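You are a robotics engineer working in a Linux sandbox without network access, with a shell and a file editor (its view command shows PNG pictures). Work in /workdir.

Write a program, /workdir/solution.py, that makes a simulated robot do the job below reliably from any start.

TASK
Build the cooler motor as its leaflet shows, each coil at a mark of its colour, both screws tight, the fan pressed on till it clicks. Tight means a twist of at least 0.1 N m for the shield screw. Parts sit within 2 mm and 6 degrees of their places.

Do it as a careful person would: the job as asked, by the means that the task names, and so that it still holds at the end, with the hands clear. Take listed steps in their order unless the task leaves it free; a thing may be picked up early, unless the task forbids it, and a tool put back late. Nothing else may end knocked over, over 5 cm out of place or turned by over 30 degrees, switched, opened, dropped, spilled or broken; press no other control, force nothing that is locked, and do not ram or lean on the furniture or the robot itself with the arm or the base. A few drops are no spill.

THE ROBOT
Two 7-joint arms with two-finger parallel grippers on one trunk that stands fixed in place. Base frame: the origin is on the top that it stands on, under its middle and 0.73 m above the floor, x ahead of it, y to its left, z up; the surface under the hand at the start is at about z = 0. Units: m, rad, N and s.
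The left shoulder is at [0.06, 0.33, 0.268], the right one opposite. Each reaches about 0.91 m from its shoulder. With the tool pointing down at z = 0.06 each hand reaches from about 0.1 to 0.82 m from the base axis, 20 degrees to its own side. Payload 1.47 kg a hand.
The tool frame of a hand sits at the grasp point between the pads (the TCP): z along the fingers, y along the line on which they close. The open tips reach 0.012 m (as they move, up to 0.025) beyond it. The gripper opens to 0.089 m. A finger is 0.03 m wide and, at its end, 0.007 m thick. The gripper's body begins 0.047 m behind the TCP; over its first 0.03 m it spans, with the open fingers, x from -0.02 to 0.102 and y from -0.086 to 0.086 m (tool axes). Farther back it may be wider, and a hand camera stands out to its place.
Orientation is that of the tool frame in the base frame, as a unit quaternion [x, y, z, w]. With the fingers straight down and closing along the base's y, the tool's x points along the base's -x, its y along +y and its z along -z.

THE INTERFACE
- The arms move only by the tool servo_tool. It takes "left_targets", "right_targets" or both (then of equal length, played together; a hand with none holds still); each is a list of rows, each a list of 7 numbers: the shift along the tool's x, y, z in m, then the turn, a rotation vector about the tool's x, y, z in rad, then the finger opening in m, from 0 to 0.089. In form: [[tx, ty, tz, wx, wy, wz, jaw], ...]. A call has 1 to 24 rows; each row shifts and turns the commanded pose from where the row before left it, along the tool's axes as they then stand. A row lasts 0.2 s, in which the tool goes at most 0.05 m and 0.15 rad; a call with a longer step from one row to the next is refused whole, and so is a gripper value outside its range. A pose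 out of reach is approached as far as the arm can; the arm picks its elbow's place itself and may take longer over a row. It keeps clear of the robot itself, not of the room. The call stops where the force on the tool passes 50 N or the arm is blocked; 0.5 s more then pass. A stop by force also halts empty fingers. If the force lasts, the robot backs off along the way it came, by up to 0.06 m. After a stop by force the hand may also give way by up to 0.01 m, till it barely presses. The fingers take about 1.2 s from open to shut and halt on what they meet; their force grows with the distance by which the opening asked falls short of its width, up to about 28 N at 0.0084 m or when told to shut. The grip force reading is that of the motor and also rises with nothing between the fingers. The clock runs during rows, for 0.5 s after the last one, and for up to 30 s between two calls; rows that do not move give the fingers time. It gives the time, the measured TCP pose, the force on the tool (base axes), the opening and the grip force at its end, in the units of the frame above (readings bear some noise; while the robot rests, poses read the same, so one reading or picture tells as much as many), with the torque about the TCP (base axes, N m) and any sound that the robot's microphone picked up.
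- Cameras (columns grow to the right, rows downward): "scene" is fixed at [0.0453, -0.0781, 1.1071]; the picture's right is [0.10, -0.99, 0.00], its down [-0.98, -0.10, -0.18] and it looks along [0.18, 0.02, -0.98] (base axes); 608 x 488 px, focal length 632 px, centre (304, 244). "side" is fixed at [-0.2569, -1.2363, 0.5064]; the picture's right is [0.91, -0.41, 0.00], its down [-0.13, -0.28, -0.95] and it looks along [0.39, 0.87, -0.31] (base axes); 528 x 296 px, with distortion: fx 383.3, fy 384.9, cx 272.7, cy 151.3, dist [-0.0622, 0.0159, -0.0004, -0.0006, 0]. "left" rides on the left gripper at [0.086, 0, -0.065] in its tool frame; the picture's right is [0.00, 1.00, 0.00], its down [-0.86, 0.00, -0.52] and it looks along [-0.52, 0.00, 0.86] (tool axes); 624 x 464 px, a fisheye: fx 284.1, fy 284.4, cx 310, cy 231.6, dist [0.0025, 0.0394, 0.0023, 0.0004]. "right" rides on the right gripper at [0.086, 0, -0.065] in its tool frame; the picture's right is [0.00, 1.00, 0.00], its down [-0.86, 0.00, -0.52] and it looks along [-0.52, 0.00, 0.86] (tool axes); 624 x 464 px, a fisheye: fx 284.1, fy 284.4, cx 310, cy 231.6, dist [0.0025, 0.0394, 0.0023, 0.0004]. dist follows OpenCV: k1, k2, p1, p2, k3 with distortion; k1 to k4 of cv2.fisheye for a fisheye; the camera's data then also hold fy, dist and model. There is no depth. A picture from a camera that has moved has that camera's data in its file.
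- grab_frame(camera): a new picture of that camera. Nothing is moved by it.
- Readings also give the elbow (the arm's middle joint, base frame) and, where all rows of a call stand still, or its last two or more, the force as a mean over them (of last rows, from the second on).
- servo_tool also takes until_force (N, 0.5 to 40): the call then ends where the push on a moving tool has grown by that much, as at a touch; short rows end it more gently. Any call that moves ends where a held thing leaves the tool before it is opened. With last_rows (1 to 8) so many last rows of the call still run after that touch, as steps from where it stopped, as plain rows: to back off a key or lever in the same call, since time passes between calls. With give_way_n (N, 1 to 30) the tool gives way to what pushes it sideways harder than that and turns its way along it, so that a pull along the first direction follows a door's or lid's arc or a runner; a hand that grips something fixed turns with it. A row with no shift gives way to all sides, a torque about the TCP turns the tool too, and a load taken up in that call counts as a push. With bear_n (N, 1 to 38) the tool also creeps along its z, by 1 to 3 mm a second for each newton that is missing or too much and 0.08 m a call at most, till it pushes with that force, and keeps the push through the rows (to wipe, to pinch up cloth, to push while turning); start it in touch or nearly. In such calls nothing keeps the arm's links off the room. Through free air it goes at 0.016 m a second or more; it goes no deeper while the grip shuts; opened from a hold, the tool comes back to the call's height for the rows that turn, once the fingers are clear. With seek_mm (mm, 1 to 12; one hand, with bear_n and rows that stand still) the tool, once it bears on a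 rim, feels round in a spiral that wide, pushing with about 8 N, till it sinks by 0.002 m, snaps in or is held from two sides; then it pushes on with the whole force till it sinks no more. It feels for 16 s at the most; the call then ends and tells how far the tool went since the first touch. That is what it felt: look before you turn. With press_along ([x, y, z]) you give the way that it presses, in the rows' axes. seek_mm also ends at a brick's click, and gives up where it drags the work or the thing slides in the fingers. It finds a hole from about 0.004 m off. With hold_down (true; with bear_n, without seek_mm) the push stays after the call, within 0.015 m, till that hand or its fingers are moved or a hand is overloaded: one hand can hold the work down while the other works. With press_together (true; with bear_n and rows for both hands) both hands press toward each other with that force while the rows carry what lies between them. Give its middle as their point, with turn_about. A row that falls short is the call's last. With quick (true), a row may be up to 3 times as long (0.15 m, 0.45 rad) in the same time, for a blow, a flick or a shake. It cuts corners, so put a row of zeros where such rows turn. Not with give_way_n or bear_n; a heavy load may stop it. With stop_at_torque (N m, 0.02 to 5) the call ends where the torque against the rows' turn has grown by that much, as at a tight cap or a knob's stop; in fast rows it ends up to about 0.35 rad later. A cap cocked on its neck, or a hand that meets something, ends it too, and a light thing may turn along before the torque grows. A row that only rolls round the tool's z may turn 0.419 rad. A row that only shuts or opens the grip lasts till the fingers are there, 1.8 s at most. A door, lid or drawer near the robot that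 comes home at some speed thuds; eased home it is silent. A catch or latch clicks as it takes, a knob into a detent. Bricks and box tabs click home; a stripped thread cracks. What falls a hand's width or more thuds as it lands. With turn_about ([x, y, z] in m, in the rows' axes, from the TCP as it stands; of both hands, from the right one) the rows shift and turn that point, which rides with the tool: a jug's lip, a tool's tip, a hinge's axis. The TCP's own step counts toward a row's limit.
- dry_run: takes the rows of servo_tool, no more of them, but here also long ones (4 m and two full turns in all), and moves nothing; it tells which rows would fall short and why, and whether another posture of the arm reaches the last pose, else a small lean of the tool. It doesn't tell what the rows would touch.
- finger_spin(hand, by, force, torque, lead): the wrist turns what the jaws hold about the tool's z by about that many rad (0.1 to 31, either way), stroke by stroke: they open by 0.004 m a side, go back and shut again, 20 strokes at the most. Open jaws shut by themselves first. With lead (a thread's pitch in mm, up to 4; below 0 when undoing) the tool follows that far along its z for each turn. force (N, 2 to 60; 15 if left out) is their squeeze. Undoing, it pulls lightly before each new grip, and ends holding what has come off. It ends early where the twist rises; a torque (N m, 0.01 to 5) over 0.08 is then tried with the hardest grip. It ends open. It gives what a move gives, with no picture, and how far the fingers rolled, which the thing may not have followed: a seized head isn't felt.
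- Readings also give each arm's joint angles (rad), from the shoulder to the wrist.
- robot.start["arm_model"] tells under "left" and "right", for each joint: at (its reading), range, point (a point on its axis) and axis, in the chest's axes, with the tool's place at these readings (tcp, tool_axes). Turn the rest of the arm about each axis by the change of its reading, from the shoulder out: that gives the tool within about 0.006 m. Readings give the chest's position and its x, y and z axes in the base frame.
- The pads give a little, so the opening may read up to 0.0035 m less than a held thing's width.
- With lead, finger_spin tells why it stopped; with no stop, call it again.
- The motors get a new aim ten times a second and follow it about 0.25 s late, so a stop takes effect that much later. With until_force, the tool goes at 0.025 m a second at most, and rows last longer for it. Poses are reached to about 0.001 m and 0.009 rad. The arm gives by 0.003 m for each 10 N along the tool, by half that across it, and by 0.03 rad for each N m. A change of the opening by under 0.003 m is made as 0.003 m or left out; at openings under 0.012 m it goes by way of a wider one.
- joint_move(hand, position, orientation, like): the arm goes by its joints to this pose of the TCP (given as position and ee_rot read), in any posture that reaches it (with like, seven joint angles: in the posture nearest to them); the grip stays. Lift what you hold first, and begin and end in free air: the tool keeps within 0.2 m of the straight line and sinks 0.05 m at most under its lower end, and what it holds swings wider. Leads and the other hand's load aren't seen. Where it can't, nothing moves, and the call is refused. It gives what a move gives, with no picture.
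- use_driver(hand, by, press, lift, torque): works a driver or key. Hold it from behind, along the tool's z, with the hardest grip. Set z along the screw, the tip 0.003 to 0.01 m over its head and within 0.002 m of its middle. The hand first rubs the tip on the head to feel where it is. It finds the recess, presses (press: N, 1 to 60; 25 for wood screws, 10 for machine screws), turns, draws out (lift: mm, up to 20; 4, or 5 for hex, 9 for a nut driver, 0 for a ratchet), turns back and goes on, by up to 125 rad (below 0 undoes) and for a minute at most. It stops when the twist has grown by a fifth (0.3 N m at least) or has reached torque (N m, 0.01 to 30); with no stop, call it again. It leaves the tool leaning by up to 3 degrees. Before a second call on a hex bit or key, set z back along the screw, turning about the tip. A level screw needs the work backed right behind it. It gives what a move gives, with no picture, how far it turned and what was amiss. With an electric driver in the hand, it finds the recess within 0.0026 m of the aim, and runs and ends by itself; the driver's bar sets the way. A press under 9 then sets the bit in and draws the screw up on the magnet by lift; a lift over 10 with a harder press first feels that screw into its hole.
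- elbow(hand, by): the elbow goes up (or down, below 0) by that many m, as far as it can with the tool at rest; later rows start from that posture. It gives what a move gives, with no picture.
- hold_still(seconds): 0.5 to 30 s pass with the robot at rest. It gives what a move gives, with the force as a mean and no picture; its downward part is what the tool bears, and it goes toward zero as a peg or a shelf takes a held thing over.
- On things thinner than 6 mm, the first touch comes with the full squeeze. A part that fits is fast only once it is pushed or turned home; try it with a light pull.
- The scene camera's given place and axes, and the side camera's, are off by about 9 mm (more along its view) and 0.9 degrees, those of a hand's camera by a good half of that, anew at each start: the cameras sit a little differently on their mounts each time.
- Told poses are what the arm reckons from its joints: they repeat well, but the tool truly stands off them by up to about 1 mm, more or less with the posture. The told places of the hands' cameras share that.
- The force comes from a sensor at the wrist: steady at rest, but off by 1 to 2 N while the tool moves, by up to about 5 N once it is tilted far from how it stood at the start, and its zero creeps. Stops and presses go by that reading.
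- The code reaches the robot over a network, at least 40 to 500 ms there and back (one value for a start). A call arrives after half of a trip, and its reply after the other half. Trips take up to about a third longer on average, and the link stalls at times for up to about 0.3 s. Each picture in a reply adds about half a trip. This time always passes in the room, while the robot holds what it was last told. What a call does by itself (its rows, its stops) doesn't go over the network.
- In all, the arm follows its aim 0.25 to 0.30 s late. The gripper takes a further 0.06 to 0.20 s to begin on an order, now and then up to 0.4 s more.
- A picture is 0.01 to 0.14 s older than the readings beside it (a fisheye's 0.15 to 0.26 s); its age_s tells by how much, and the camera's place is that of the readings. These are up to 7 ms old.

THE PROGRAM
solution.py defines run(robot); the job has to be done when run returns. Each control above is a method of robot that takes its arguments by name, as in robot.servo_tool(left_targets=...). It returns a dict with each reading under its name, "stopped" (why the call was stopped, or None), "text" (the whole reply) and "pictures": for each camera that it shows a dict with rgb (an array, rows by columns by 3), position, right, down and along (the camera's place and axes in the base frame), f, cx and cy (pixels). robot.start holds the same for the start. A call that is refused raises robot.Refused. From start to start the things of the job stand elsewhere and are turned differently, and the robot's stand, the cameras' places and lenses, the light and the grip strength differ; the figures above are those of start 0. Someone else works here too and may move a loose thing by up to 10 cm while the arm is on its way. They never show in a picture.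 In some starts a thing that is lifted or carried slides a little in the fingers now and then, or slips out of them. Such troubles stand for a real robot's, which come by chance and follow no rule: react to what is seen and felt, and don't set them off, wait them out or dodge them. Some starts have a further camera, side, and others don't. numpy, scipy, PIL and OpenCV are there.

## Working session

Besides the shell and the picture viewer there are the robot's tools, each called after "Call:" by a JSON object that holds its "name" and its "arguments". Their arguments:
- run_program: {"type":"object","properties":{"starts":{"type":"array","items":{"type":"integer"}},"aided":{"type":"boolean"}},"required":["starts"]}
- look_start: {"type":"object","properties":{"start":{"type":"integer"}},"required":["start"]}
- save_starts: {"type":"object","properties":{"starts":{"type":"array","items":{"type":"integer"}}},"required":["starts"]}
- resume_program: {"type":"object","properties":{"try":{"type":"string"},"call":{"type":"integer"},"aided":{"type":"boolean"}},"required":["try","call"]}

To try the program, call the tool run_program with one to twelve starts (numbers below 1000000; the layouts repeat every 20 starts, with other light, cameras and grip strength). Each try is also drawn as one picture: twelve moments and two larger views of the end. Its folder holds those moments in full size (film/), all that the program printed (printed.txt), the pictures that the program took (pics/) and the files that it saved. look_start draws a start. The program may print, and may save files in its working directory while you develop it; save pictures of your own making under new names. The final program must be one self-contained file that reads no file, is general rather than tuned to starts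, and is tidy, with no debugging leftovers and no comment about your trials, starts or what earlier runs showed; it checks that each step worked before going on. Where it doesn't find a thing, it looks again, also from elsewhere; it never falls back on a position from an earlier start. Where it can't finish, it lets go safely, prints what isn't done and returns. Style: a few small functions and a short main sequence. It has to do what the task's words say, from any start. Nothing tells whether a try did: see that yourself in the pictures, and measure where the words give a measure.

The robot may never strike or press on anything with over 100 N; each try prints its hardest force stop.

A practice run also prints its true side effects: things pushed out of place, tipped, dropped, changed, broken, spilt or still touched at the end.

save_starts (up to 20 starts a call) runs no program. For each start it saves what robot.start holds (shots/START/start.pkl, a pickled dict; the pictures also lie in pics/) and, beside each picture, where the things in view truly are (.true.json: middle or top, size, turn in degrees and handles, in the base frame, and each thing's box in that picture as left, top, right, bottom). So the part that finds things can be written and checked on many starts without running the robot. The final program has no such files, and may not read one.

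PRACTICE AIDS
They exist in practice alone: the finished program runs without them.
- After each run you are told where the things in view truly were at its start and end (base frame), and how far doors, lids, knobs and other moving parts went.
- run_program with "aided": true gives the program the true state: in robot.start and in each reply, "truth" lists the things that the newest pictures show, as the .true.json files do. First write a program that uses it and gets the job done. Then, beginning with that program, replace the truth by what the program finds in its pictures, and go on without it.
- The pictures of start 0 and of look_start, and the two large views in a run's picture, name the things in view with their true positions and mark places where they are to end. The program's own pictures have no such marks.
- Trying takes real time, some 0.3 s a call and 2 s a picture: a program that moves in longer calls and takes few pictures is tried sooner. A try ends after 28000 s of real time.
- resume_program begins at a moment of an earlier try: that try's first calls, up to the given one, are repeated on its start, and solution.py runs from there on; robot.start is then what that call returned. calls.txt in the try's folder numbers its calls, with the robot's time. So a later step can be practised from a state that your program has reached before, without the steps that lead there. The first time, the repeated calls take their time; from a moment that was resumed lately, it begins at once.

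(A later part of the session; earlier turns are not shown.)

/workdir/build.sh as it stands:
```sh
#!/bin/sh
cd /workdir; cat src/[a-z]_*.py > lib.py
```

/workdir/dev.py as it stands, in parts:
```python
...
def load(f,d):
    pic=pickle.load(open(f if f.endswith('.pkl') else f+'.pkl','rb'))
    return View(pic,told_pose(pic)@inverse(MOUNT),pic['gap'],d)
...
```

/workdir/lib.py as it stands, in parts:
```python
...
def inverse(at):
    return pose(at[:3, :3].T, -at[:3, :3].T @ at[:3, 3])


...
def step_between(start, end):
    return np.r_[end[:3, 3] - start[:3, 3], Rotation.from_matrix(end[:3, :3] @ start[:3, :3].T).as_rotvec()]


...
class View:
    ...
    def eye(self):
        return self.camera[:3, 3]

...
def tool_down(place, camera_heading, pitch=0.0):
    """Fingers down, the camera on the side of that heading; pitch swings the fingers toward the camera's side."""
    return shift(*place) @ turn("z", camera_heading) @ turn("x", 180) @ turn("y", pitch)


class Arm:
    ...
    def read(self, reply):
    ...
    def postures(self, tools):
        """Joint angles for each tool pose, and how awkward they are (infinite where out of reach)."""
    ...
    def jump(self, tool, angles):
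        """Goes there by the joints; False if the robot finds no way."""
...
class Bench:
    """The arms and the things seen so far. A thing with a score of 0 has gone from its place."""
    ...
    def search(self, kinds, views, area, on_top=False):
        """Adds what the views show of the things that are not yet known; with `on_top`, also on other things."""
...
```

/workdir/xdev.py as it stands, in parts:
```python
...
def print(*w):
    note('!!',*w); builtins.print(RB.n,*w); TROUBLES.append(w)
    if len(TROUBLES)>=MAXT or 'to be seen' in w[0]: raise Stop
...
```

Call:
{"name": "run_program", "arguments": {"starts": [0,2,3], "aided": true}}

```text
start 0: the program ran to its end; ended at 529 s after 230 calls; force stops 0; side effects: none; picture: runs/022_start0/film.png
truly, at the start (base frame, m): blued spring washer middle [0.24, -0.272, 0.015], turned -90.0 degrees; sealed motor bearing middle [0.24, -0.327, 0.018], turned -90.0 degrees; red pole coil middle [0.259, 0.05, 0.02], turned -99.0 degrees; yellow pole coil middle [0.316, 0.023, 0.02], turned -43.0 degrees; red pole coil middle [0.092, 0.008, 0.02], turned -97.0 degrees; yellow pole coil middle [0.289, 0.103, 0.02], turned -35.0 degrees; red pole coil middle [0.155, 0.179, 0.02], turned -37.0 degrees; yellow pole coil middle [0.307, 0.202, 0.02], turned -12.0 degrees; red pole coil middle [0.163, 0.232, 0.02], turned 83.0 degrees; yellow pole coil middle [0.224, 0.175, 0.02], turned -178.0 degrees; cage rotor middle [0.527, -0.387, 0.042], turned -80.0 degrees; brass rotor spacer middle [0.171, -0.457, 0.005], turned -79.0 degrees; sealed motor bearing middle [0.24, -0.383, 0.018], turned -90.0 degrees; upper motor shield middle [0.435, 0.075, 0.013], turned -10.0 degrees; black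 water slinger middle [0.483, -0.156, 0.003], turned -38.0 degrees; shield screw middle [0.334, -0.278, 0.004], turned 94.0 degrees
truly, at the end (base frame, m): sealed motor bearing middle [0.355, -0.09, 0.011], turned -55.0 degrees; red pole coil middle [0.32, -0.09, 0.03], turned -180.0 degrees; yellow pole coil middle [0.316, 0.023, 0.02], turned -43.0 degrees; red pole coil middle [0.355, -0.126, 0.03], turned -90.0 degrees; yellow pole coil middle [0.289, 0.103, 0.02], turned -35.0 degrees; red pole coil middle [0.155, 0.179, 0.02], turned -37.0 degrees; yellow pole coil middle [0.307, 0.202, 0.02], turned -12.0 degrees; red pole coil middle [0.163, 0.232, 0.02], turned 83.0 degrees; yellow pole coil middle [0.224, 0.175, 0.02], turned -178.0 degrees; cage rotor middle [0.527, -0.387, 0.042], turned -80.0 degrees; brass rotor spacer middle [0.171, -0.457, 0.005], turned -79.0 degrees; sealed motor bearing middle [0.24, -0.383, 0.018], turned -90.0 degrees; upper motor shield middle [0.435, 0.075, 0.013], turned -10.0 degrees; black water slinger middle [0.483, -0.156, 0.003], turned -38.0 degrees; shield screw middle [0.334, -0.278, 0.004], turned 94.0 degrees; shield screw middle [0.396, -0.454, 0.004], turned 149.0 degrees
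140 the right hand was held up; trying again
189 the right arm finds no way; trying again
193 the right arm finds no way; trying again
197 the right hand was held up; trying again
200 the right arm finds no way; trying again
202 the right arm finds no way; trying again
205 the right arm finds no way; trying again
209 the right hand was held up; trying again
calls 209 t 528.6 real 1132

start 2: the program ran to its end; ended at 872 s after 329 calls; force stops 0; side effects: none; picture: runs/022_start2/film.png
truly, at the start (base frame, m): blued spring washer middle [0.24, -0.172, 0.015], turned -90.0 degrees; sealed motor bearing middle [0.24, -0.227, 0.018], turned -90.0 degrees; red pole coil middle [0.095, 0.012, 0.02], turned -175.0 degrees; yellow pole coil middle [0.315, 0.139, 0.02], turned 35.0 degrees; red pole coil middle [0.201, 0.061, 0.02], turned 92.0 degrees; yellow pole coil middle [0.251, 0.21, 0.02], turned 17.0 degrees; red pole coil middle [0.135, 0.133, 0.02], turned 54.0 degrees; yellow pole coil middle [0.255, 0.146, 0.02], turned -119.0 degrees; red pole coil middle [0.204, 0.364, 0.02], turned -127.0 degrees; yellow pole coil middle [0.393, 0.289, 0.02], turned -18.0 degrees; cage rotor middle [0.168, -0.107, 0.042], turned -63.0 degrees; brass rotor spacer middle [0.227, 0.01, 0.005], turned 99.0 degrees; sealed motor bearing middle [0.24, -0.283, 0.018], turned -90.0 degrees; upper motor shield middle [0.435, 0.175, 0.013], turned -10.0 degrees; black water slinger middle [0.466, -0.048, 0.003], turned -112.0 degrees; shield screw middle [0.498, -0.203, 0.004], turned 91.0 degrees
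truly, at the end (base frame, m): blued spring washer middle [0.352, 0.009, 0.006], turned -43.0 degrees; sealed motor bearing middle [0.352, 0.009, 0.011], turned -43.0 degrees; red pole coil middle [0.317, 0.012, 0.03], turned -179.0 degrees; yellow pole coil middle [0.315, 0.139, 0.02], turned 35.0 degrees; red pole coil middle [0.388, 0.008, 0.03], turned -3.0 degrees; yellow pole coil middle [0.251, 0.21, 0.02], turned 17.0 degrees; red pole coil middle [0.135, 0.133, 0.02], turned 54.0 degrees; yellow pole coil middle [0.255, 0.146, 0.02], turned -119.0 degrees; red pole coil middle [0.354, 0.044, 0.03], turned 88.0 degrees; yellow pole coil middle [0.393, 0.289, 0.02], turned -18.0 degrees; cage rotor middle [0.168, -0.107, 0.042], turned -63.0 degrees; brass rotor spacer middle [0.227, 0.01, 0.005], turned 99.0 degrees; sealed motor bearing middle [0.24, -0.283, 0.018], turned -90.0 degrees; upper motor shield middle [0.435, 0.175, 0.013], turned -10.0 degrees; black water slinger middle [0.466, -0.048, 0.003], turned -112.0 degrees; shield screw middle [0.498, -0.203, 0.004], turned 91.0 degrees
89 neither hand gets at the bearing; trying again
98 neither hand gets at the bearing; trying again
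250 the red coil stands -1.6 mm off its seat; trying again
251 neither hand gets at the red coil; trying again
288 the red coil stands -1.7 mm off its seat; trying again
289 neither hand gets at the red coil; trying again
326 the red coil stands -1.7 mm off its seat; trying again
327 neither hand gets at the red coil; trying again
calls 327 t 872.1 real 1969

start 3: the program ran to its end; ended at 523 s after 232 calls; force stops 0; side effects: none; picture: runs/022_start3/film.png
truly, at the start (base frame, m): blued spring washer middle [0.19, -0.122, 0.015], turned -90.0 degrees; sealed motor bearing middle [0.19, -0.177, 0.018], turned -90.0 degrees; red pole coil middle [0.088, 0.084, 0.02], turned -121.0 degrees; yellow pole coil middle [0.216, 0.12, 0.02], turned 21.0 degrees; red pole coil middle [0.137, 0.233, 0.02], turned 73.0 degrees; yellow pole coil middle [0.241, 0.186, 0.02], turned 11.0 degrees; red pole coil middle [0.234, 0.249, 0.02], turned 37.0 degrees; yellow pole coil middle [0.337, 0.377, 0.02], turned -42.0 degrees; red pole coil middle [0.159, 0.482, 0.02], turned 109.0 degrees; yellow pole coil middle [0.338, 0.48, 0.02], turned -16.0 degrees; cage rotor middle [0.185, 0.028, 0.042], turned -71.0 degrees; brass rotor spacer middle [0.095, -0.035, 0.005], turned -166.0 degrees; sealed motor bearing middle [0.19, -0.233, 0.018], turned -90.0 degrees; upper motor shield middle [0.356, 0.228, 0.013], turned 93.0 degrees; black water slinger middle [0.093, -0.103, 0.003], turned 15.0 degrees; shield screw middle [0.352, -0.121, 0.004], turned -46.0 degrees
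truly, at the end (base frame, m): blued spring washer middle [0.306, 0.061, 0.006], turned -37.0 degrees; sealed motor bearing middle [0.305, 0.062, 0.011], turned -53.0 degrees; red pole coil middle [0.307, 0.026, 0.03], turned -92.0 degrees; yellow pole coil middle [0.216, 0.12, 0.02], turned 21.0 degrees; red pole coil middle [0.137, 0.233, 0.02], turned 73.0 degrees; yellow pole coil middle [0.241, 0.186, 0.02], turned 11.0 degrees; red pole coil middle [0.27, 0.061, 0.03], turned -179.0 degrees; yellow pole coil middle [0.337, 0.377, 0.02], turned -42.0 degrees; red pole coil middle [0.304, 0.097, 0.03], turned 86.0 degrees; yellow pole coil middle [0.338, 0.48, 0.02], turned -16.0 degrees; cage rotor middle [0.185, 0.028, 0.042], turned -71.0 degrees; brass rotor spacer middle [0.095, -0.035, 0.005], turned -166.0 degrees; sealed motor bearing middle [0.19, -0.233, 0.018], turned -90.0 degrees; upper motor shield middle [0.356, 0.228, 0.013], turned 93.0 degrees; black water slinger middle [0.093, -0.103, 0.003], turned 15.0 degrees; shield screw middle [0.352, -0.121, 0.004], turned -46.0 degrees
188 the right arm finds no way; trying again
189 the right arm finds no way; trying again
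192 the right arm finds no way; trying again
222 the right arm finds no way; trying again
222 the right arm finds no way; trying again
222 the right arm finds no way; trying again
222 the right arm finds no way; trying again
222 the right arm finds no way; trying again
calls 222 t 513.6 real 1218
```

```bash
cd /workdir; cut -c1-200 runs/022_start0/log.txt | sed -n 1,175p
```

```text
   0 ===== finding the parts
   0 ===== job 0 t 0 real 0
   0 leaflet 1 [(0.626, -0.08, 0.82)]
   0 housing 2 [(0.356, -0.085, 0.29)]
  15 calibrated left [-0.0019  0.006  -0.0106  0.0036 -0.0022 -0.0057 -0.0006 -0.0045 -0.0103] 0.17 [0.15 0.11 0.27 0.09 0.19 0.19]
  31 calibrated right [ 0.0018 -0.0002 -0.0004  0.0007  0.0164  0.0021 -0.0003  0.     -0.0017] 0.11 [0.09 0.23 0.12 0.1  0.22 0.14]
  52 REFUSED joint_move right [0.092 0.128 0.184] [ 0.69  0.69  0.13 -0.13] [ 1.5  -0.19 -0.    2.53  0.07  0.42 -0.13] it found no way there; nothing moved
  53 REFUSED joint_move right [0.092 0.128 0.184] [ 0.69  0.69  0.13 -0.13] [ 1.5  -0.19 -0.    2.53  0.07  0.42 -0.13] it found no way there; nothing moved
  54 REFUSED joint_move right [0.092 0.128 0.184] [ 0.69  0.69  0.13 -0.13] [ 1.5  -0.19 -0.    2.53  0.07  0.42 -0.13] it found no way there; nothing moved
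  57 leaflet 5 [(0.637, -0.07, 0.61)]
  57 shield 1 [(0.435, 0.075, 0.87)]
  57 block 2 [(0.445, -0.329, 0.83)]
  57 driver 16 [(0.316, -0.422, 0.66)]
  57 fan 6 [(0.403, 0.284, 0.75)]
  57 red coil 9 [(0.165, 0.231, 0.41), (0.259, 0.05, 0.62), (0.156, 0.179, 0.57), (0.092, 0.009, 0.53), (0.045, 0.022, 0.08), (0.427, -0.38, -0.03)]
  57 yellow coil 5 [(0.316, 0.023, 0.63), (0.225, 0.175, 0.57), (0.289, 0.103, 0.58), (0.307, 0.201, 0.52)]
  57 rotor 13 [(0.526, -0.387, 0.81)]
  57 rail 2 [(0.241, -0.332, 0.67)]
  57 bearing 13 [(0.24, -0.382, 0.58), (0.24, -0.326, 0.59)]
  57 washer 4 [(0.24, -0.271, 0.6)]
  57 spacer 7 [(0.172, -0.457, 0.35)]
  57 slinger 6 [(0.482, -0.155, 0.7)]
  57 screw 23 [(0.536, -0.287, 0.36), (0.634, -0.297, 0.19), (0.607, -0.297, 0.07), (0.549, -0.288, 0.08), (0.334, -0.276, 0.46), (0.535, 0.109, 0.48), (0.395, -0.452, 0.33), (0.322, 0.435, -0.25), (0
  57 housing [ 0.3548 -0.0892  0.0207] 0 1.0 0.29
  57 leaflet [ 0.637  -0.0701  0.132 ] 0 1.0 0.61
  57 shield [0.4347 0.0749 0.0124] 80 1.0 0.87
  57 block [ 0.4449 -0.3288  0.0072] 0 1.0 0.83
  57 driver [ 0.3157 -0.4219  0.0123] -174 -0.03 0.66
  57 fan [0.4028 0.2836 0.0093] 37 1.0 0.75
  57 red coil [0.2593 0.0504 0.02  ] -98 1.0 0.62
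  57 red coil [0.1565 0.1786 0.0199] -39 1.0 0.57
  57 red coil [0.0925 0.0094 0.0198] -96 1.0 0.53
  57 red coil [0.1648 0.2311 0.02  ] 83 1.0 0.41
  57 yellow coil [0.3159 0.0229 0.0198] -44 1.0 0.63
  57 yellow coil [0.2886 0.1032 0.0198] -33 1.0 0.58
  57 yellow coil [0.2255 0.175  0.0201] -177 1.0 0.57
  57 yellow coil [0.3071 0.2012 0.0199] -11 1.0 0.52
  57 rotor [ 0.5255 -0.3872  0.0419] -1 1.0 0.81
  57 rail [ 0.241  -0.3324  0.0035] 0 1.0 0.67
  57 bearing [ 0.2401 -0.326   0.0179] -3 1.0 0.59
  57 bearing [ 0.2398 -0.3817  0.0179] 2 1.0 0.58
  57 washer [ 0.2401 -0.2711  0.0149] 26 1.0 0.6
  57 spacer [ 0.172  -0.4575  0.0044] 6 1.0 0.35
  57 slinger [ 0.4816 -0.1545  0.003 ] -4 1.0 0.7
  57 screw [ 0.3342 -0.2763  0.0048] -85 0.16 0.46
  57 screw [ 0.3948 -0.4521  0.0048] -86 0.17 0.33
  57 dict_values([[0, 90, 180, 270], [45, 135, 225, 315]])
  57 ===== washer
  57 ===== job 1 t 150.1 real 369
  57 move washer 1.8 ('left', 0.0)
  60 confirm washer 0.7 [-0.3  0.6  0.1  0.   0.   3.3]
  60       true-est [ 0.2 -1.5  0. ] yaw -90.0 -76 tilt 0
  63 confirm washer 0.64 [-0.1 -0.3 -0.2 -0.  -0.  -3.8]
  63       true-est [ 0.3 -1.2  0.2] yaw -90.0 -80 tilt 0
  66 gap 25.2 26.000000000000004
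  69 track housing [0.82 0.82] [-0.2  0.7  0.  -0.  -0.   0.2] 0.0
  69 held washer [ 1.1  0.1  0.5 -0.5  0.6 -0.7]
  69       true-est [ 0.2 -0.   1. ] yaw -70.0 -60 tilt 0
  72 track housing [0.7 0.7] [ 0.  -0.4 -0.5  0.   0.  -0.1] 0.0
  72 held washer [ 0.4 -0.1 -0.5 -0.6 -1.5  0.9]
  72       true-est [0.  0.3 0.6] yaw -71.0 -61 tilt 0
  75 left -2.0 [ 0.5 -0.1]
  81    . servo_tool l ["stopped in row 12 (left hand): the force on the tool changed by as much as was asked; the commanded pose now lies on the row's line, as far along as t"] [ 0.1 -0.2  1.4]
  81 proud -0.7
  82 ===== bearing
  82 ===== job 2 t 236.0 real 535
  83 move bearing 2.9 ('left', 0.0)
  86 confirm bearing 0.74 [-0.1  0.6 -0.   0.   0.   3.5]
  86       true-est [ 0.  -1.6  0.1] yaw -90.0 -90 tilt 0
  89 confirm bearing 0.66 [-0.1 -0.2 -0.6 -0.  -0.  -4.5]
  89       true-est [ 0.1 -1.3  0.7] yaw -90.0 -94 tilt 0
  92 gap 26.1 26.000000000000004
  95 track housing [0.81 0.81] [ 0.   0.4  0.2 -0.  -0.   0. ] 0.0
  95 held bearing [-0.3  0.2  1.3 -0.5  1.1 -0.7]
  95       true-est [ 0.9 -2.3  2. ] yaw -56.0 -59 tilt 0
  98 track housing [0.72 0.72] [-0.2 -0.3 -0.2  0.   0.  -0.1] 0.0
  98 held bearing [-0.1  0.   0.1  1.4 -1.4  0. ]
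  98       true-est [ 0.7 -2.2  2.6] yaw -56.0 -60 tilt 1
 101    . servo_tool l ["stopped in row 21 (left hand): the force on the tool changed by as much as was asked; the commanded pose now lies on the row's line, as far along as t"] [ 0.2 -0.2  0.7]
 101 left -1.9 [-0.  -0.4]
 107    . servo_tool l ["stopped in row 12 (left hand): the force on the tool changed by as much as was asked; the commanded pose now lies on the row's line, as far along as t"] [0.2 0.2 0.9]
 107 proud -1.3
 108 ===== red coil
 108 ===== job 3 t 295.1 real 658
 109 move red coil 0.8 ('left', 0.0)
 112 confirm red coil 0.53 [-1.1 -0.1  0.   0.  -0.  -2.4]
 112       true-est [ 0.8 -0.3 -0. ] yaw -99.0 -100 tilt 0
 115 confirm red coil 0.55 [ 0.9  0.5 -0.3  0.  -0.   1.2]
 115       true-est [-0.1 -0.9  0.3] yaw -99.0 -99 tilt 0
 118 gap 16.5 16.8
 121 track housing [0.82 0.82] [ 0.5  0.3  0.3 -0.  -0.   0.1] 0.0
 121 held red coil [-1.5  0.1  1.2 -0.3 -1.7 -0.5]
 121       true-est [ 0.2 -1.4  2.3] yaw 180.0 -180 tilt 0
 124 track housing [0.75 0.75] [-0.2 -0.2 -0.4  0.  -0.  -0.2] 0.0
 124 held red coil [-0.3  0.1  0.1  0.4  2.9  0.6]
 124       true-est [ 0.1 -2.5  2.3] yaw 180.0 180 tilt 2
 127 left -3.3 [0.1 0.6]
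 133    . servo_tool l ["stopped in row 11 (left hand): the force on the tool changed by as much as was asked; the commanded pose now lies on the row's line, as far along as t"] [ 0.2 -0.3  0.6]
 133 proud -0.8
 134 ===== red coil
 134 ===== job 4 t 349.4 real 762
 135 move red coil 1.0 ('right', 0.0)
 139 confirm red coil 0.6 [-2.3  0.4  0.1 -0.  -0.   2.8]
 139       true-est [ 0.9 -0.1  0. ] yaw -37.0 -36 tilt 0
 140    . servo_tool r ['right hand out of reach, approached as far as the arm can: row 3 (row 3: the arm would meet the other arm; short by 0.009 m and 0.0 rad)'] [ 0.3 -0.2 -0.3]
 140 !! the right hand was held up; trying again
 140 move red coil inf None
 140 move red coil 0.7 ('right', 0.0)
 140 move red coil 0.7 ('right', 0.0)
 140 move red coil 0.8 ('right', 0.0)
 140 move red coil 0.7 ('right', 0.0)
 140 move red coil 0.7 ('right', 0.0)
 140 move red coil 0.6 ('right', 0.0)
 140 move red coil 0.7 ('right', 0.0)
 140 move red coil 0.7 ('right', 0.0)
 140 move red coil 0.8 ('right', 0.0)
 140 move red coil 0.7 ('right', 0.0)
 140 move red coil 0.7 ('right', 0.0)
 140 move red coil 0.6 ('right', 0.0)
 140 move red coil 2.2 ('right', 1.1)
 143 confirm red coil 0.49 [-0.7 -0.   0.2  0.   0.  -1.1]
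 143       true-est [ 0.2 -1.4  0. ] yaw -97.0 -97 tilt 0
 146 confirm red coil 0.38 [-0.   0.2  0.   0.  -0.  -0.1]
 146       true-est [ 0.2 -1.6  0. ] yaw -97.0 -97 tilt 0
 149 gap 26.7 26.000000000000004
 152 held red coil [-2.5 -0.4  3.1 -0.3  1.4 -0.5]
 152       true-est [1.  3.2 1.3] yaw 0.0 1 tilt 0
 155    . servo_tool r ["stopped in row 9 (right hand): the force on the tool changed by as much as was asked; the commanded pose now lies on the row's line, as far along as t"] [0.8 0.1 0.5]
 157 move red coil 0.7 ('right', 0.0)
 160 confirm red coil 0.61 [-0.3  2.3 -0.   0.  -0.  -0.4]
 160       true-est [0.3 0.7 0. ] yaw 0.0 0 tilt 0
 163 confirm red coil 0.62 [-0.3  0.6 -0.2 -0.  -0.   0.1]
 163       true-est [0.6 0.  0.3] yaw 0.0 0 tilt 0
 166 gap 16.5 16.8
 169 track housing [0.79 0.79] [-1.2 -0.6  0.3 -0.   0.   0.1] 0.0
 169 held red coil [-0.8 -0.2  0.8  1.2 -3.4 -0.8]
 169       true-est [ 1.3 -1.   1.2] yaw -90.0 -89 tilt 0
 172 track housing [0.76 0.76] [ 0.5  0.1 -0.8  0.   0.  -0.1] 0.0
 172 held red coil [-0.4  0.1  0.5 -0.1  1.7 -0.1]
 172       true-est [ 1.1 -1.1  1.6] yaw -91.0 -90 tilt 4
 175    . servo_tool r ["stopped in row 15 (right hand): the force on the tool changed by as much as was asked; the commanded pose now lies on the row's line, as far along as "] [ 0.3  0.1 -0.8]
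 175 left 12.0 [-0.3 -0. ]
 176    . servo_tool r ['the right tool went since the first touch: [0.0001, 0.0003, -0.0023]', 'stopped in row 8 (right hand): it sank and bears again, or is held from two sides; the commanded pose i
 176 seek stopped in row 8 (right hand): it sank and bears again, or is held from two sides; the commanded pose is now the measured one [ 0.2 -0.5 -8.6]
 177 left -2.8 [ 0.1 -0.8]
 183    . servo_tool r ["stopped in row 11 (right hand): the force on the tool changed by as much as was asked; the commanded pose now lies on the row's line, as far along as "] [0.3 0.2 0.3]
 183 proud -0.7
 184 ===== red coil
 184 ===== job 5 t 463.9 real 1011
 185 move red coil 1.3 ('right', 0.0)
 186 REFUSED joint_move right [0.153 0.18  0.145] [-0.46  0.89 -0.    0.  ] [ 1.39  0.25  0.    1.98 -0.    0.92 -2.7 ] it found no way there; nothing moved
 187 REFUSED joint_move right [0.153 0.18  0.145] [-0.46  0.89 -0.    0.  ] [ 1.39  0.25  0.    1.98 -0.    0.92 -2.7 ] it found no way there; nothing moved
 188 REFUSED joint_move right [0.153 0.18  0.145] [-0.46  0.89 -0.    0.  ] [ 1.39  0.25  0.    1.98 -0.    0.92 -2.7 ] it found no way there; nothing moved
 189 REFUSED joint_move right [0.153 0.18  0.145] [-0.46  0.89 -0.    0.  ] [ 1.39  0.25  0.    1.98 -0.    0.92 -2.7 ] it found no way there; nothing moved
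 189 !! the right arm finds no way; trying again
 189 move red coil inf None
 189 move red coil 0.7 ('right', 0.0)
 189 move red coil 0.7 ('right', 0.0)
 189 move red coil 0.8 ('right', 0.0)
 189 move red coil 0.7 ('right', 0.0)
 189 move red coil 0.7 ('right', 0.0)
 189 move red coil 0.6 ('right', 0.0)
 189 move red coil 0.7 ('right', 0.0)
 189 move red coil 0.7 ('right', 0.0)
 189 move red coil 0.8 ('right', 0.0)
 189 move red coil 0.7 ('right', 0.0)
 189 move red coil 0.7 ('right', 0.0)
 189 move red coil 0.6 ('right', 0.0)
 189 move red coil 2.3 ('right', 1.1)
 190 REFUSED joint_move right [0.171 0.23  0.148] [ 0.98 -0.06 -0.17 -0.01] [1.25 0.46 0.   1.67 0.38 1.11 1.19] it found no way there; nothing moved
 191 REFUSED joint_move right [0.171 0.23  0.148] [ 0.98 -0.06 -0.17 -0.01] [1.25 0.46 0.   1.67 0.38 1.11 1.19] it found no way there; nothing moved
 192 REFUSED joint_move right [0.171 0.23  0.148] [ 0.98 -0.06 -0.17 -0.01] [1.25 0.46 0.   1.67 0.38 1.11 1.19] it found no way there; nothing moved
 193 REFUSED joint_move right [0.171 0.23  0.148] [ 0.98 -0.06 -0.17 -0.01] [1.25 0.46 0.   1.67 0.38 1.11 1.19] it found no way there; nothing moved
 193 !! the right arm finds no way; trying again
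 193 move red coil 1.5 ('right', 0.0)
```

```bash
cd /workdir; cat > lg.py <<'E'
import sys,re
d=sys.argv[1]; a=int(sys.argv[2]) if len(sys.argv)>2 else 0; b=int(sys.argv[3]) if len(sys.argv)>3 else 9999; skip=sys.argv[4] if len(sys.argv)>4 else '^$'
last=None
for l in open(f'runs/{d}/log.txt'):
    try: n=int(l[:4])
    except: continue
    if not a<=n<=b or re.search(skip,l): continue
    l=re.sub(r'\["stopped in row (\d+) \(\w+ hand\): the force on the tool changed.*?"\]',r'touch@\1',l.rstrip()); l=re.sub(r' +',' ',l).replace('[ ','[').replace(' ]',']')
    if 'true-est' in l: print(' |',l.split('true-est')[1].strip(),end=''); continue
    key=l.split(' ')[:4]
    if 'move' in key and key[:3]==last: continue
    last=key[:3]; print('\n'+l.strip()[:210],end='')
print()
E
python lg.py 022_start2 56 330 'touch|force on the tool changed|===== [a-z]+$' | cut -c1-170 | head -120; python - <<'E'
import pickle,numpy as np
s=pickle.load(open('/workdir/shots/0/start.pkl','rb')); m=s['arm_model']['left']; print(np.round(m['range'],2).tolist()); print(np.round(m['point'],3).tolist())
E
```

```text
63 leaflet 4 [(0.638, 0.015, 0.73)]
63 shield 1 [(0.432, 0.176, 0.77)]
63 block 3 [(0.444, -0.231, 0.76)]
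63 driver 19 [(0.318, -0.262, 0.6)]
63 fan 5 [(0.532, 0.377, 0.73)]
63 red coil 7 [(0.202, 0.361, 0.26), (0.095, 0.01, 0.52), (0.136, 0.132, 0.2), (0.201, 0.06, 0.32)]
63 yellow coil 6 [(0.316, 0.138, 0.38), (0.391, 0.288, 0.34), (0.256, 0.146, 0.5), (0.251, 0.209, 0.3)]
63 rotor 10 [(0.167, -0.108, 0.81)]
63 rail 3 [(0.241, -0.236, 0.63)]
63 bearing 13 [(0.239, -0.228, 0.51), (0.24, -0.284, 0.48), (0.541, -0.058, 0.76)]
63 washer 3 [(0.239, -0.173, 0.46), (0.465, -0.047, 0.01)]
63 spacer 14 [(0.228, 0.011, 0.39), (0.051, -0.014, 0.16)]
63 slinger 9 [(0.465, -0.046, 0.69)]
63 screw 28 [(0.386, -0.162, 0.47), (0.543, -0.199, 0.18), (0.539, -0.111, 0.12), (0.535, -0.087, 0.16), (0.5, -0.203, 0.22), (0.535, -0.034, 0.46), (0.534, -0.021, 0.48)
63 housing [0.3541 0.0098 0.0213] 1 1.0 0.73
63 leaflet [0.6383 0.0151 0.1321] 5 1.0 0.73
63 shield [0.4316 0.1755 0.0133] 81 1.0 0.77
63 block [0.4441 -0.2308 0.0074] 1 1.0 0.76
63 driver [0.3184 -0.2623 0.0129] -33 -0.08 0.6
63 fan [0.5322 0.3765 0.0097] 0 1.0 0.73
63 red coil [0.0952 0.0104 0.02] 179 1.0 0.52
63 red coil [0.2008 0.0604 0.0199] 90 1.0 0.32
63 red coil [0.202 0.3613 0.0199] -129 1.0 0.26
63 yellow coil [0.2556 0.1458 0.0199] -120 1.0 0.5
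63 yellow coil [0.3157 0.1384 0.0199] 35 1.0 0.38
63 yellow coil [0.3907 0.2881 0.0197] -23 1.0 0.34
63 yellow coil [0.2511 0.2086 0.0203] 21 1.0 0.3
63 rotor [0.1671 -0.1082 0.0424] -10 1.0 0.81
63 rail [0.2407 -0.2357 0.0029] 0 1.0 0.63
63 bearing [0.5411 -0.0584 0.0129] -162 -0.1 0.76
63 bearing [0.239 -0.2284 0.0171] 2 1.0 0.51
63 washer [0.2387 -0.173 0.0141] -9 1.0 0.46
63 spacer [0.2278 0.0106 0.0046] 3 1.0 0.39
63 slinger [0.4649 -0.0458 0.003] 1 1.0 0.69
63 screw [0.3864 -0.1615 0.0048] 49 0.19 0.47
63 screw [0.5344 -0.0214 0.0049] 81 0.16 0.48
63 dict_values([[0, 90, 180, 270], [45, 135, 225, 315]])
63 ===== job 1 t 148.3 real 375
63 move washer 2.1 ('left', 0.0)
66 confirm washer 0.75 [1.2 1.7 -0.2 -0. -0. -5.8] | [0.1 -0.6 1.] yaw -90.0 -90 tilt 0
69 confirm washer 0.76 [-0.1 0. -0. -0. -0. -1.8] | [0.2 -0.7 1.] yaw -90.0 -92 tilt 0
72 gap 25.6 26.000000000000004
75 track housing [0.79 0.79] [0.1 0.7 -0.5 -0. -0. -0.9] 0.0
75 held washer [1.3 -0.1 -0.6 -0.5 -0.2 0.] | [-0.6 -0.1 1.1] yaw -42.0 -44 tilt 0
78 track housing [0.72 0.72] [0.3 -0.2 -0.9 0. 0. 0.1] 0.0
78 held washer [0.3 0.1 -0.5 0.8 -0.5 0.2] | [-0.9 0.3 -0.1] yaw -43.0 -45 tilt 0
81 left 0.0 [1. -1.]
87 proud -0.4
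88 ===== job 2 t 231.5 real 530
89 move bearing inf None
89 !! neither hand gets at the bearing; trying again
98 bearing 7 [(0.595, -0.224, 0.03), (0.551, -0.178, 0.72)]
98 move bearing inf None
98 !! neither hand gets at the bearing; trying again
107 bearing 4 [(0.544, -0.187, 0.29)]
107 move bearing 3.1 ('left', 0.0)
111 confirm bearing 0.74 [1.1 2.4 -0.2 -0. 0. 1.] | [-0.1 -1. 1.2] yaw -90.0 -87 tilt 0
114 confirm bearing 0.72 [-0.2 -0.1 -0.1 0. 0. -5.] | [0.1 -0.9 1.3] yaw -90.0 -92 tilt 0
117 gap 26.0 26.000000000000004
120 track housing [0.78 0.78] [-0.1 -0.1 -0.4 -0. -0. -0.1] 0.0
120 held bearing [1. -0.2 -1.1 1.6 -0.3 -1.] | [0.1 -0.6 -2.3] yaw -43.0 -44 tilt 1
123 track housing [0.74 0.74] [0.2 0. -0.7 -0. 0. 0.] 0.0
123 held bearing [0.9 0.1 0.4 0.4 3.8 1.] | [-0.3 0.3 -2.] yaw -44.0 -46 tilt 2
126 left 3.0 [0.3 0.1]
127 seek None [-2. 1.6 0.8]
128 left 0.7 [-1.9 1.6]
134 proud -1.0
135 ===== red coil
135 ===== job 3 t 375.4 real 867
136 move red coil inf None
139 confirm red coil 0.44 [-0.3 1.9 -0. -0. -0. 6.1] | [0.2 -0.3 0.1] yaw -175.0 -175 tilt 0
142 confirm red coil 0.43 [-0.1 -0. -0.2 0. -0. -0.4] | [0.2 -0.3 0.3] yaw -175.0 -175 tilt 0
145 gap 26.9 26.000000000000004
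148 held red coil [0.3 0. 0.1 0.2 4.1 -0.3] | [0.5 0.1 0.8] yaw 120.0 120 tilt 0
153 move red coil 0.8 ('left', 0.0)
156 confirm red coil 0.59 [-0.7 1.9 -0. -0. -0. 0.4] | [-0.3 0.1 0.] yaw 119.0 120 tilt 0
159 confirm red coil 0.63 [-0.2 -0.2 -0.3 0. -0. -0.8] | [-0.1 0.4 0.3] yaw 119.0 120 tilt 0
162 gap 16.4 16.8
165 track housing [0.8 0.8] [-1.4 3.7 -0.2 -0. -0. -0.2] 0.0
165 held red coil [-1.1 -0.1 1.3 0.7 -2.7 -0.9] | [0.3 -1.2 1.3] yaw -180.0 -179 tilt 0
168 track housing [0.78 0.78] [-0.1 -0.1 -0.8 0. -0. -0.1] 0.0
168 held red coil [-0.4 0.2 0.5 0.1 2.6 0.2] | [-0.2 -2.2 2.3] yaw 179.0 179 tilt 3
171 left -2.9 [-0.5 0.2]
177 proud -0.5
178 ===== red coil
178 ===== job 4 t 467.2 real 1054
179 move red coil 1.0 ('left', 0.0)
182 confirm red coil 0.58 [-0.4 -0.3 0. -0. 0. 1.4] | [0.6 0.8 0.] yaw 92.0 91 tilt 0
185 confirm red coil 0.54 [0.6 0.2 -0.4 0. -0. 1.2] | [-0. 0.7 0.4] yaw 92.0 92 tilt 0
188 gap 16.4 16.8
191 track housing [0.81 0.81] [-0.1 0.4 -0.3 0. 0. 0.] 0.0
191 held red coil [-0.1 -0.2 -0.5 -0.6 -5.2 0.2] | [0.3 -0.2 0.5] yaw 0.0 0 tilt 1
194 track housing [0.77 0.77] [0.1 -0.3 -0.9 0. 0. 0.1] 0.0
194 held red coil [-0.5 -0.2 0.6 0.3 1.3 0.7] | [0.1 -0.2 0.6] yaw 0.0 -1 tilt 5
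197 left 0.8 [0.7 -0.7]
203 proud -0.6
204 ===== red coil
204 ===== job 5 t 521.7 real 1164
205 move red coil inf None
209 confirm red coil 0.51 [2.5 2. 0. 0. -0. 3.7] | [-0.4 0.7 0.1] yaw -127.0 -126 tilt 0
212 confirm red coil 0.43 [-0.3 0.2 0.1 0. -0. -0.4] | [-0.1 0.5 -0.] yaw -127.0 -126 tilt 0
215 gap 26.9 26.000000000000004
218 held red coil [-1.1 0.4 3.8 -0.1 -0.5 -1.3] | [2.6 -0.5 -0.3] yaw -90.0 -89 tilt 1
223 move red coil 0.8 ('right', 0.0)
226 confirm red coil 0.6 [1.5 1.3 -0. -0. -0. -0.] | [1.5 -1.3 0.] yaw -91.0 -90 tilt 0
229 confirm red coil 0.53 [0.1 -1.4 -0.1 -0. 0. -0.1] | [1.4 0.1 0.1] yaw -91.0 -90 tilt 0
232 gap 16.8 16.8
235 track housing [0.73 0.73] [-0.7 -1.8 0.4 -0. -0. 1.] 0.0
235 held red coil [-1.2 0.5 0.9 1. -1.3 -1.6] | [-0.4 -1.6 1.1] yaw 90.0 91 tilt 0
238 track housing [0.64 0.64] [0. 0.3 -0.2 -0. -0. -0.1] 0.0
238 held red coil [-1. 0.1 1.4 -0.2 3.5 0.3] | [-2.2 -1. 3.2] yaw 89.0 90 tilt 2
241 left 13.8 [0.2 0.5]
242 seek stopped in row 8 (right hand): it sank and bears again, or is held from two sides; the commanded pose is now the measured one [3.3 2. -9.7]
243 left -3.0 [3.6 1.9]
249 proud -1.6
250 !! the red coil stands -1.6 mm off its seat; trying again
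251 move red coil inf None
251 !! neither hand gets at the red coil; trying again
260 red coil 4 [(0.353, 0.049, 0.34)]
[[-3.05, 3.05], [-2.02, 2.06], [-3.05, 3.05], [-0.05, 3.16], [-3.05, 3.05], [-1.66, 3.11], [-3.05, 3.05]]
[[0.06, 0.33, 0.0], [0.06, 0.33, 0.0], [0.122, 0.288, 0.283], [0.158, 0.252, 0.27], [0.407, 0.013, 0.206], [0.407, 0.013, 0.206], [0.461, -0.04, 0.109]]
```

```bash
cd /workdir; python lg.py 022_start3 50 330 'force on the tool changed|===== [a-z]+$|track|true-est|held|confirm' | cut -c1-170 | head -90
```

```text
57 leaflet 3 [(0.593, 0.006, 0.53)]
57 shield 3 [(0.356, 0.227, 0.84)]
57 block 3 [(0.395, -0.18, 0.82)]
57 driver 17 [(0.281, -0.226, 0.67)]
57 fan 10 [(0.475, 0.381, 0.73)]
57 red coil 7 [(0.136, 0.232, 0.44), (0.16, 0.482, 0.46), (0.234, 0.248, 0.63), (0.088, 0.082, 0.42)]
57 yellow coil 5 [(0.337, 0.481, 0.53), (0.241, 0.185, 0.66), (0.216, 0.119, 0.63), (0.337, 0.379, 0.43)]
57 rotor 17 [(0.183, 0.026, 0.54)]
57 rail 3 [(0.192, -0.186, 0.68)]
57 bearing 20 [(0.531, 0.248, 0.46), (0.19, -0.233, 0.69), (0.19, -0.177, 0.77)]
57 washer 2 [(0.191, -0.123, 0.68)]
57 spacer 13 [(0.096, -0.036, 0.3)]
57 slinger 10 [(0.094, -0.104, 0.61)]
57 screw 44 [(0.54, 0.249, 0.14), (0.462, 0.032, 0.2), (0.494, -0.043, 0.07), (0.352, -0.122, 0.54), (0.486, -0.165, 0.33), (0.472, -0.043, 0.22), (0.533, -0.169, 0.23), 
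57 housing [0.3048 0.0598 0.0219] 0 1.0 0.74
57 leaflet [0.5932 0.0056 0.132] 18 1.0 0.53
57 shield [0.3559 0.2271 0.0126] 3 1.0 0.84
57 block [0.3954 -0.1798 0.0076] 0 1.0 0.82
57 driver [0.2808 -0.2256 0.0126] -168 -0.06 0.67
57 fan [0.4751 0.3806 0.01] 27 1.0 0.73
57 red coil [0.2338 0.2483 0.0197] 37 1.0 0.63
57 red coil [0.1598 0.4825 0.02] 108 1.0 0.46
57 red coil [0.1364 0.2324 0.0201] 72 1.0 0.44
57 red coil [0.0884 0.0825 0.0201] -119 1.0 0.42
57 yellow coil [0.2408 0.1851 0.02] 11 1.0 0.66
57 yellow coil [0.2163 0.119 0.0198] 20 1.0 0.63
57 yellow coil [0.337 0.481 0.02] -18 1.0 0.53
57 yellow coil [0.3367 0.3786 0.0198] -43 1.0 0.43
57 rotor [0.1826 0.0259 0.0405] -174 0.9 0.54
57 rail [0.1918 -0.1855 0.0037] 0 1.0 0.68
57 bearing [0.1905 -0.1772 0.0181] -1 1.0 0.77
57 bearing [0.1903 -0.2334 0.018] -16 1.0 0.69
57 washer [0.1911 -0.1227 0.0152] -8 1.0 0.68
57 spacer [0.0956 -0.0361 0.0045] -26 1.0 0.3
57 slinger [0.0937 -0.1038 0.0029] -12 1.0 0.61
57 screw [0.3521 -0.1218 0.0048] 130 0.17 0.54
57 screw [0.4859 -0.1645 0.0049] -86 0.11 0.33
57 dict_values([[0, 90, 180, 270], [45, 135, 225, 315]])
57 ===== job 1 t 139.8 real 375
57 move washer 2.3 ('left', 0.0)
67 gap 25.3 26.000000000000004
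76 left 0.4 [-0.1 -0.6]
82 proud -0.3
83 ===== job 2 t 217.8 real 526
84 move bearing 3.3 ('left', np.float64(1.3))
93 gap 25.5 26.000000000000004
102 left -1.2 [-0.6 -0.1]
108 proud -1.1
109 ===== red coil
109 ===== job 3 t 270.6 real 643
110 move red coil 1.1 ('right', 0.0)
120 gap 16.3 16.8
129 left -2.4 [-0.6 0.3]
135 proud -0.5
136 ===== red coil
136 ===== job 4 t 326.5 real 753
137 move red coil inf None
147 gap 26.9 26.000000000000004
155 move red coil 0.7 ('left', 0.0)
164 gap 16.3 16.8
173 left 11.8 [-0.4 0.2]
175 left -2.5 [-1.4 2.6]
181 proud -0.3
182 ===== red coil
182 ===== job 5 t 425.2 real 990
183 move red coil inf None
185 REFUSED joint_move right [0.143 0.23 0.148] [0.97 -0.16 -0.17 -0.03] [1.3 0.39 0. 1.8 0.42 0.98 1.39] it found no way there; nothing moved
186 REFUSED joint_move right [0.143 0.23 0.148] [0.97 -0.16 -0.17 -0.03] [1.3 0.39 0. 1.8 0.42 0.98 1.39] it found no way there; nothing moved
187 REFUSED joint_move right [0.143 0.23 0.148] [0.97 -0.16 -0.17 -0.03] [1.3 0.39 0. 1.8 0.42 0.98 1.39] it found no way there; nothing moved
188 REFUSED joint_move right [0.143 0.23 0.148] [0.97 -0.16 -0.17 -0.03] [1.3 0.39 0. 1.8 0.42 0.98 1.39] it found no way there; nothing moved
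188 !! the right arm finds no way; trying again
188 move red coil 2.1 ('right', 0.0)
189 !! the right arm finds no way; trying again
189 move red coil inf None
190 REFUSED joint_move right [0.143 0.23 0.148] [0.97 -0.16 -0.17 -0.03] [1.3 0.39 0. 1.8 0.42 0.98 1.39] it found no way there; nothing moved
191 REFUSED joint_move right [0.143 0.23 0.148] [0.97 -0.16 -0.17 -0.03] [1.3 0.39 0. 1.8 0.42 0.98 1.39] it found no way there; nothing moved
192 REFUSED joint_move right [0.143 0.23 0.148] [0.97 -0.16 -0.17 -0.03] [1.3 0.39 0. 1.8 0.42 0.98 1.39] it found no way there; nothing moved
192 !! the right arm finds no way; trying again
192 move red coil 2.6 ('right', 0.0)
201 gap 16.3 16.8
210 left 12.7 [0.7 -0.5]
212 left -3.0 [3.9 0.3]
218 proud -0.4
219 ===== red coil
219 ===== job 6 t 503.5 real 1170
220 move red coil inf None
221 REFUSED joint_move right [0.143 0.23 0.148] [0.97 -0.16 -0.17 -0.03] [1.3 0.39 0. 1.8 0.42 0.98 1.39] it found no way there; nothing moved
222 REFUSED joint_move right [0.143 0.23 0.148] [0.97 -0.16 -0.17 -0.03] [1.3 0.39 0. 1.8 0.42 0.98 1.39] it found no way there; nothing moved
222 !! the right arm finds no way; trying again
```

```bash
cd /workdir
cat > x_probe.py <<'E'

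import time,pickle
def run(robot):
    B=Bench(robot); L,R=B.arms; out=[]
    def go(A,tool):
        q,c=A.postures([tool]); ok=A.jump(tool,q[0]); print(A.side,ok,c,A.angles.round(2))
    def dry(A,tools):
        way=[A.aim]+tools; rows=[[*map(float,step_between(np.eye(4),inverse(a)@b)),0.03] for a,b in zip(way,way[1:])]
        r=robot.dry_run(**{A.side+'_targets':rows}); return r['text']
    go(R,tool_down((0.36,-0.1,0.25),0))
    for name,park_ in (('A',tool_down((0.32,0.52,0.42),30)),('B',tool_down((0.2,0.85,0.35),80)),('C',tool_down((0.52,0.55,0.42),30))):
        go(L,park_); R.read(robot.hold_still(seconds=0.5)); t0=time.time()
        for h,pitch in ((0,0),(90,0),(180,0),(90,25),(90,-25)):
          for z in (0.06,0.145):
            for a in (-75,-50,-25):
                if name!='A' and (z>0.1 or pitch): continue
                d=np.array([np.cos(np.radians(a)),np.sin(np.radians(a)),0]); p=L.base+(0,0,z)
                tx=dry(R,[tool_down((0.36,-0.1,0.25),h,pitch),tool_down(p+0.32*d,h,pitch),tool_down(p+0.05*d,h,pitch)])
                out.append((name,h,pitch,z,a,L.angles,tx))
        print(name,time.time()-t0); print(tx[-700:])
    for h,pitch in ((0,0),(90,0),(180,0),(180,25)):
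        for a in (-70,-30,0,30,70):
            d=np.array([np.cos(np.radians(a)),np.sin(np.radians(a)),0]); p=np.array([0,0,.1])
            out.append(('mast',h,pitch,.1,a,L.angles,dry(R,[tool_down((0.36,-0.1,0.25),h,pitch),tool_down(p+(0.25,0,0),h,pitch),tool_down(p+(0.1,0,0)+0.15*d,h,pitch),tool_down(p+0.16*d,h,pitch),tool_down(p+0.0*d,h,pitch)])))
    pickle.dump(out,open('dry.pkl','wb'))
E
./build.sh; cat lib.py x_probe.py > solution.py
```

```text
(no output)
```

Call:
{"name": "run_program", "arguments": {"starts": [0]}}

```text
start 0: the program ran to its end; ended at 34 s after 75 calls; force stops 0; side effects: none; picture: runs/023_start0/film.png
truly, at the start (base frame, m): blued spring washer middle [0.24, -0.272, 0.015], turned -90.0 degrees; sealed motor bearing middle [0.24, -0.327, 0.018], turned -90.0 degrees; red pole coil middle [0.259, 0.05, 0.02], turned -99.0 degrees; yellow pole coil middle [0.316, 0.023, 0.02], turned -43.0 degrees; red pole coil middle [0.092, 0.008, 0.02], turned -97.0 degrees; yellow pole coil middle [0.289, 0.103, 0.02], turned -35.0 degrees; red pole coil middle [0.155, 0.179, 0.02], turned -37.0 degrees; yellow pole coil middle [0.307, 0.202, 0.02], turned -12.0 degrees; red pole coil middle [0.163, 0.232, 0.02], turned 83.0 degrees; yellow pole coil middle [0.224, 0.175, 0.02], turned -178.0 degrees; cage rotor middle [0.527, -0.387, 0.042], turned -80.0 degrees; brass rotor spacer middle [0.171, -0.457, 0.005], turned -79.0 degrees; sealed motor bearing middle [0.24, -0.383, 0.018], turned -90.0 degrees; upper motor shield middle [0.435, 0.075, 0.013], turned -10.0 degrees; black water slinger middle [0.483, -0.156, 0.003], turned -38.0 degrees; shield screw middle [0.334, -0.278, 0.004], turned 94.0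 degrees
truly, at the end (base frame, m): blued spring washer middle [0.24, -0.272, 0.015], turned -90.0 degrees; sealed motor bearing middle [0.24, -0.327, 0.018], turned -90.0 degrees; red pole coil middle [0.259, 0.05, 0.02], turned -99.0 degrees; yellow pole coil middle [0.316, 0.023, 0.02], turned -43.0 degrees; red pole coil middle [0.092, 0.008, 0.02], turned -97.0 degrees; yellow pole coil middle [0.289, 0.103, 0.02], turned -35.0 degrees; red pole coil middle [0.155, 0.179, 0.02], turned -37.0 degrees; yellow pole coil middle [0.307, 0.202, 0.02], turned -12.0 degrees; red pole coil middle [0.163, 0.232, 0.02], turned 83.0 degrees; yellow pole coil middle [0.224, 0.175, 0.02], turned -178.0 degrees; cage rotor middle [0.527, -0.387, 0.042], turned -80.0 degrees; brass rotor spacer middle [0.171, -0.457, 0.005], turned -79.0 degrees; sealed motor bearing middle [0.24, -0.383, 0.018], turned -90.0 degrees; upper motor shield middle [0.435, 0.075, 0.013], turned -10.0 degrees; black water slinger middle [0.483, -0.156, 0.003], turned -38.0 degrees; shield screw middle [0.334, -0.278, 0.004], turned 94.0 degrees
right False [0.03276004] [-1.19 -0.41  0.63  2.16  0.24  1.32  2.48]
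left True [0.00537721] [-0.6  -0.48 -0.02  1.94 -0.01  1.68 -0.09]
A 26.19117569923401
right hand would fall short: row 1, 2, 3 (row 1: joint 2, 7 at its end (1 is at the shoulder); short by 0.165 m and 0.663 rad; no clear posture reaches the last pose from here)
left True [0.00447807] [-1.27  0.23 -0.05  1.4   0.02  1.51  0.07]
B 8.695902109146118
right hand would fall short: row 2, 3 (row 2: the arm would meet the robot's body; short by 0.306 m and 0.0 rad; no clear posture reaches the last pose from here)
left True [0.00394244] [-0.46  0.18  0.02  1.26  0.    1.7   0.08]
C 9.01319694519043
right hand would fall short: row 2, 3 (row 2: the arm would meet the robot's body; short by 0.306 m and 0.0 rad; no clear posture reaches the last pose from here)
```

```bash
cd /workdir; python - <<'E'
import pickle
for r in pickle.load(open('runs/023_start0/dry.pkl','rb'))[::4]: print(r[:5],r[6][27:170])
E
```

```text
('A', 0, 0, 0.06, -75) : row 3 (row 3: the arm would meet the other arm; short by 0.131 m and 0.0 rad; no clear posture reaches the last pose from here)
('A', 0, 0, 0.145, -50) : row 3 (row 3: the arm would meet the other arm; short by 0.132 m and 0.0 rad; no clear posture reaches the last pose from here)
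('A', 90, 0, 0.06, -25) : row 1, 2, 3 (row 1: the arm would meet the robot's body; short by 0.14 m and 0.559 rad; no clear posture reaches the last pose from here)
('A', 180, 0, 0.06, -75) : row 2, 3 (row 2: the arm would meet the robot's body; short by 0.243 m and 0.0 rad; no clear posture reaches the last pose from here)
('A', 180, 0, 0.145, -50) : row 2, 3 (row 2: the arm would meet the robot's body; short by 0.18 m and 0.0 rad; no clear posture reaches the last pose from here)
('A', 90, 25, 0.06, -25) : row 1, 2, 3 (row 1: the arm would meet the robot's body; short by 0.138 m and 0.559 rad; no clear posture reaches the last pose from here)
('A', 90, -25, 0.06, -75) : row 1, 2, 3 (row 1: joint 2, 7 at its end (1 is at the shoulder); short by 0.165 m and 0.663 rad; no clear posture reaches the last pose from
('A', 90, -25, 0.145, -50) : row 1, 2, 3 (row 1: joint 2, 7 at its end (1 is at the shoulder); short by 0.165 m and 0.663 rad; no clear posture reaches the last pose from
('B', 0, 0, 0.06, -25) : row 3 (row 3: the arm would meet the other arm; short by 0.127 m and 0.0 rad; no clear posture reaches the last pose from here)
('B', 180, 0, 0.06, -75) : row 2, 3 (row 2: the arm would meet the robot's body; short by 0.243 m and 0.0 rad; no clear posture reaches the last pose from here)
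('C', 0, 0, 0.06, -50) : row 3 (row 3: the arm would meet the other arm; short by 0.128 m and 0.0 rad; no clear posture reaches the last pose from here)
('C', 90, 0, 0.06, -25) : row 1, 2, 3 (row 1: the arm would meet the robot's body; short by 0.14 m and 0.559 rad; no clear posture reaches the last pose from here)
('mast', 0, 0, 0.1, -70) : row 5 (row 5: the arm would meet the robot's body; short by 0.088 m and 0.0 rad; no clear posture reaches the last pose from here)
('mast', 0, 0, 0.1, 70) : row 4, 5 (row 4: the arm would meet the other arm; short by 0.041 m and 0.0 rad; no clear posture reaches the last pose from here)
('mast', 90, 0, 0.1, 30) : row 1, 2, 3, 4, 5 (row 1: the arm would meet the robot's body; short by 0.14 m and 0.559 rad; no clear posture reaches the last pose from her
('mast', 180, 0, 0.1, 0) : row 2, 3, 4, 5 (row 2: the arm would meet the robot's body; short by 0.133 m and 0.0 rad; no clear posture reaches the last pose from here)
('mast', 180, 25, 0.1, -30) : row 2, 3, 4, 5 (row 2: the arm would meet the robot's body; short by 0.085 m and 0.0 rad; no clear posture reaches the last pose from here; i
```

```bash
cd /workdir; cat > x_probe.py <<'E'

import time,pickle
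def run(robot):
    B=Bench(robot); L,R=B.arms; out=[]
    def go(A,tool):
        q,c=A.postures([tool]); ok=A.jump(tool,q[0]); print(A.side,ok,c,A.angles.round(2)) if not ok else 0; return ok
    def dry(A,tools,tag):
        way=[A.aim]+tools; rows=[[*map(float,step_between(np.eye(4),inverse(a)@b)),0.03] for a,b in zip(way,way[1:])]
        out.append((tag,A.side,tools,robot.dry_run(**{A.side+'_targets':rows})['text']))
    for A,O,s in ((R,L,1),(L,R,-1)):
        go(O,tool_down((0.32,s*0.52,0.42),s*30))
        for h,pitch in ((0,0),(60,0),(120,0),(180,0),(60,25),(120,25),(180,25),(0,-25),(-45,-25),(120,45)):
            if s<0 and (h,pitch) not in ((0,0),(120,0),(180,25)): continue
            h*=s
            if not go(A,tool_down((0.33,0,0.2),h,pitch)): continue
            for z in (0.06,0.16):
                for a in (-65,-40,-10):
                    d=np.array([np.cos(np.radians(a)),s*np.sin(np.radians(a)),0]); p=O.base+(0,0,z)
                    dry(A,[tool_down(p+0.3*d,h,pitch),tool_down(p+0.03*d,h,pitch)],'arm')
                for y in (-0.08,0,0.08,0.13):
                    dry(A,[tool_down((0.3,s*y,z),h,pitch),tool_down((-0.02,s*y,z),h,pitch)],'mast')
    pickle.dump(out,open('dry.pkl','wb'))
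E
./build.sh; cat lib.py x_probe.py > solution.py
```

```text
(no output)
```

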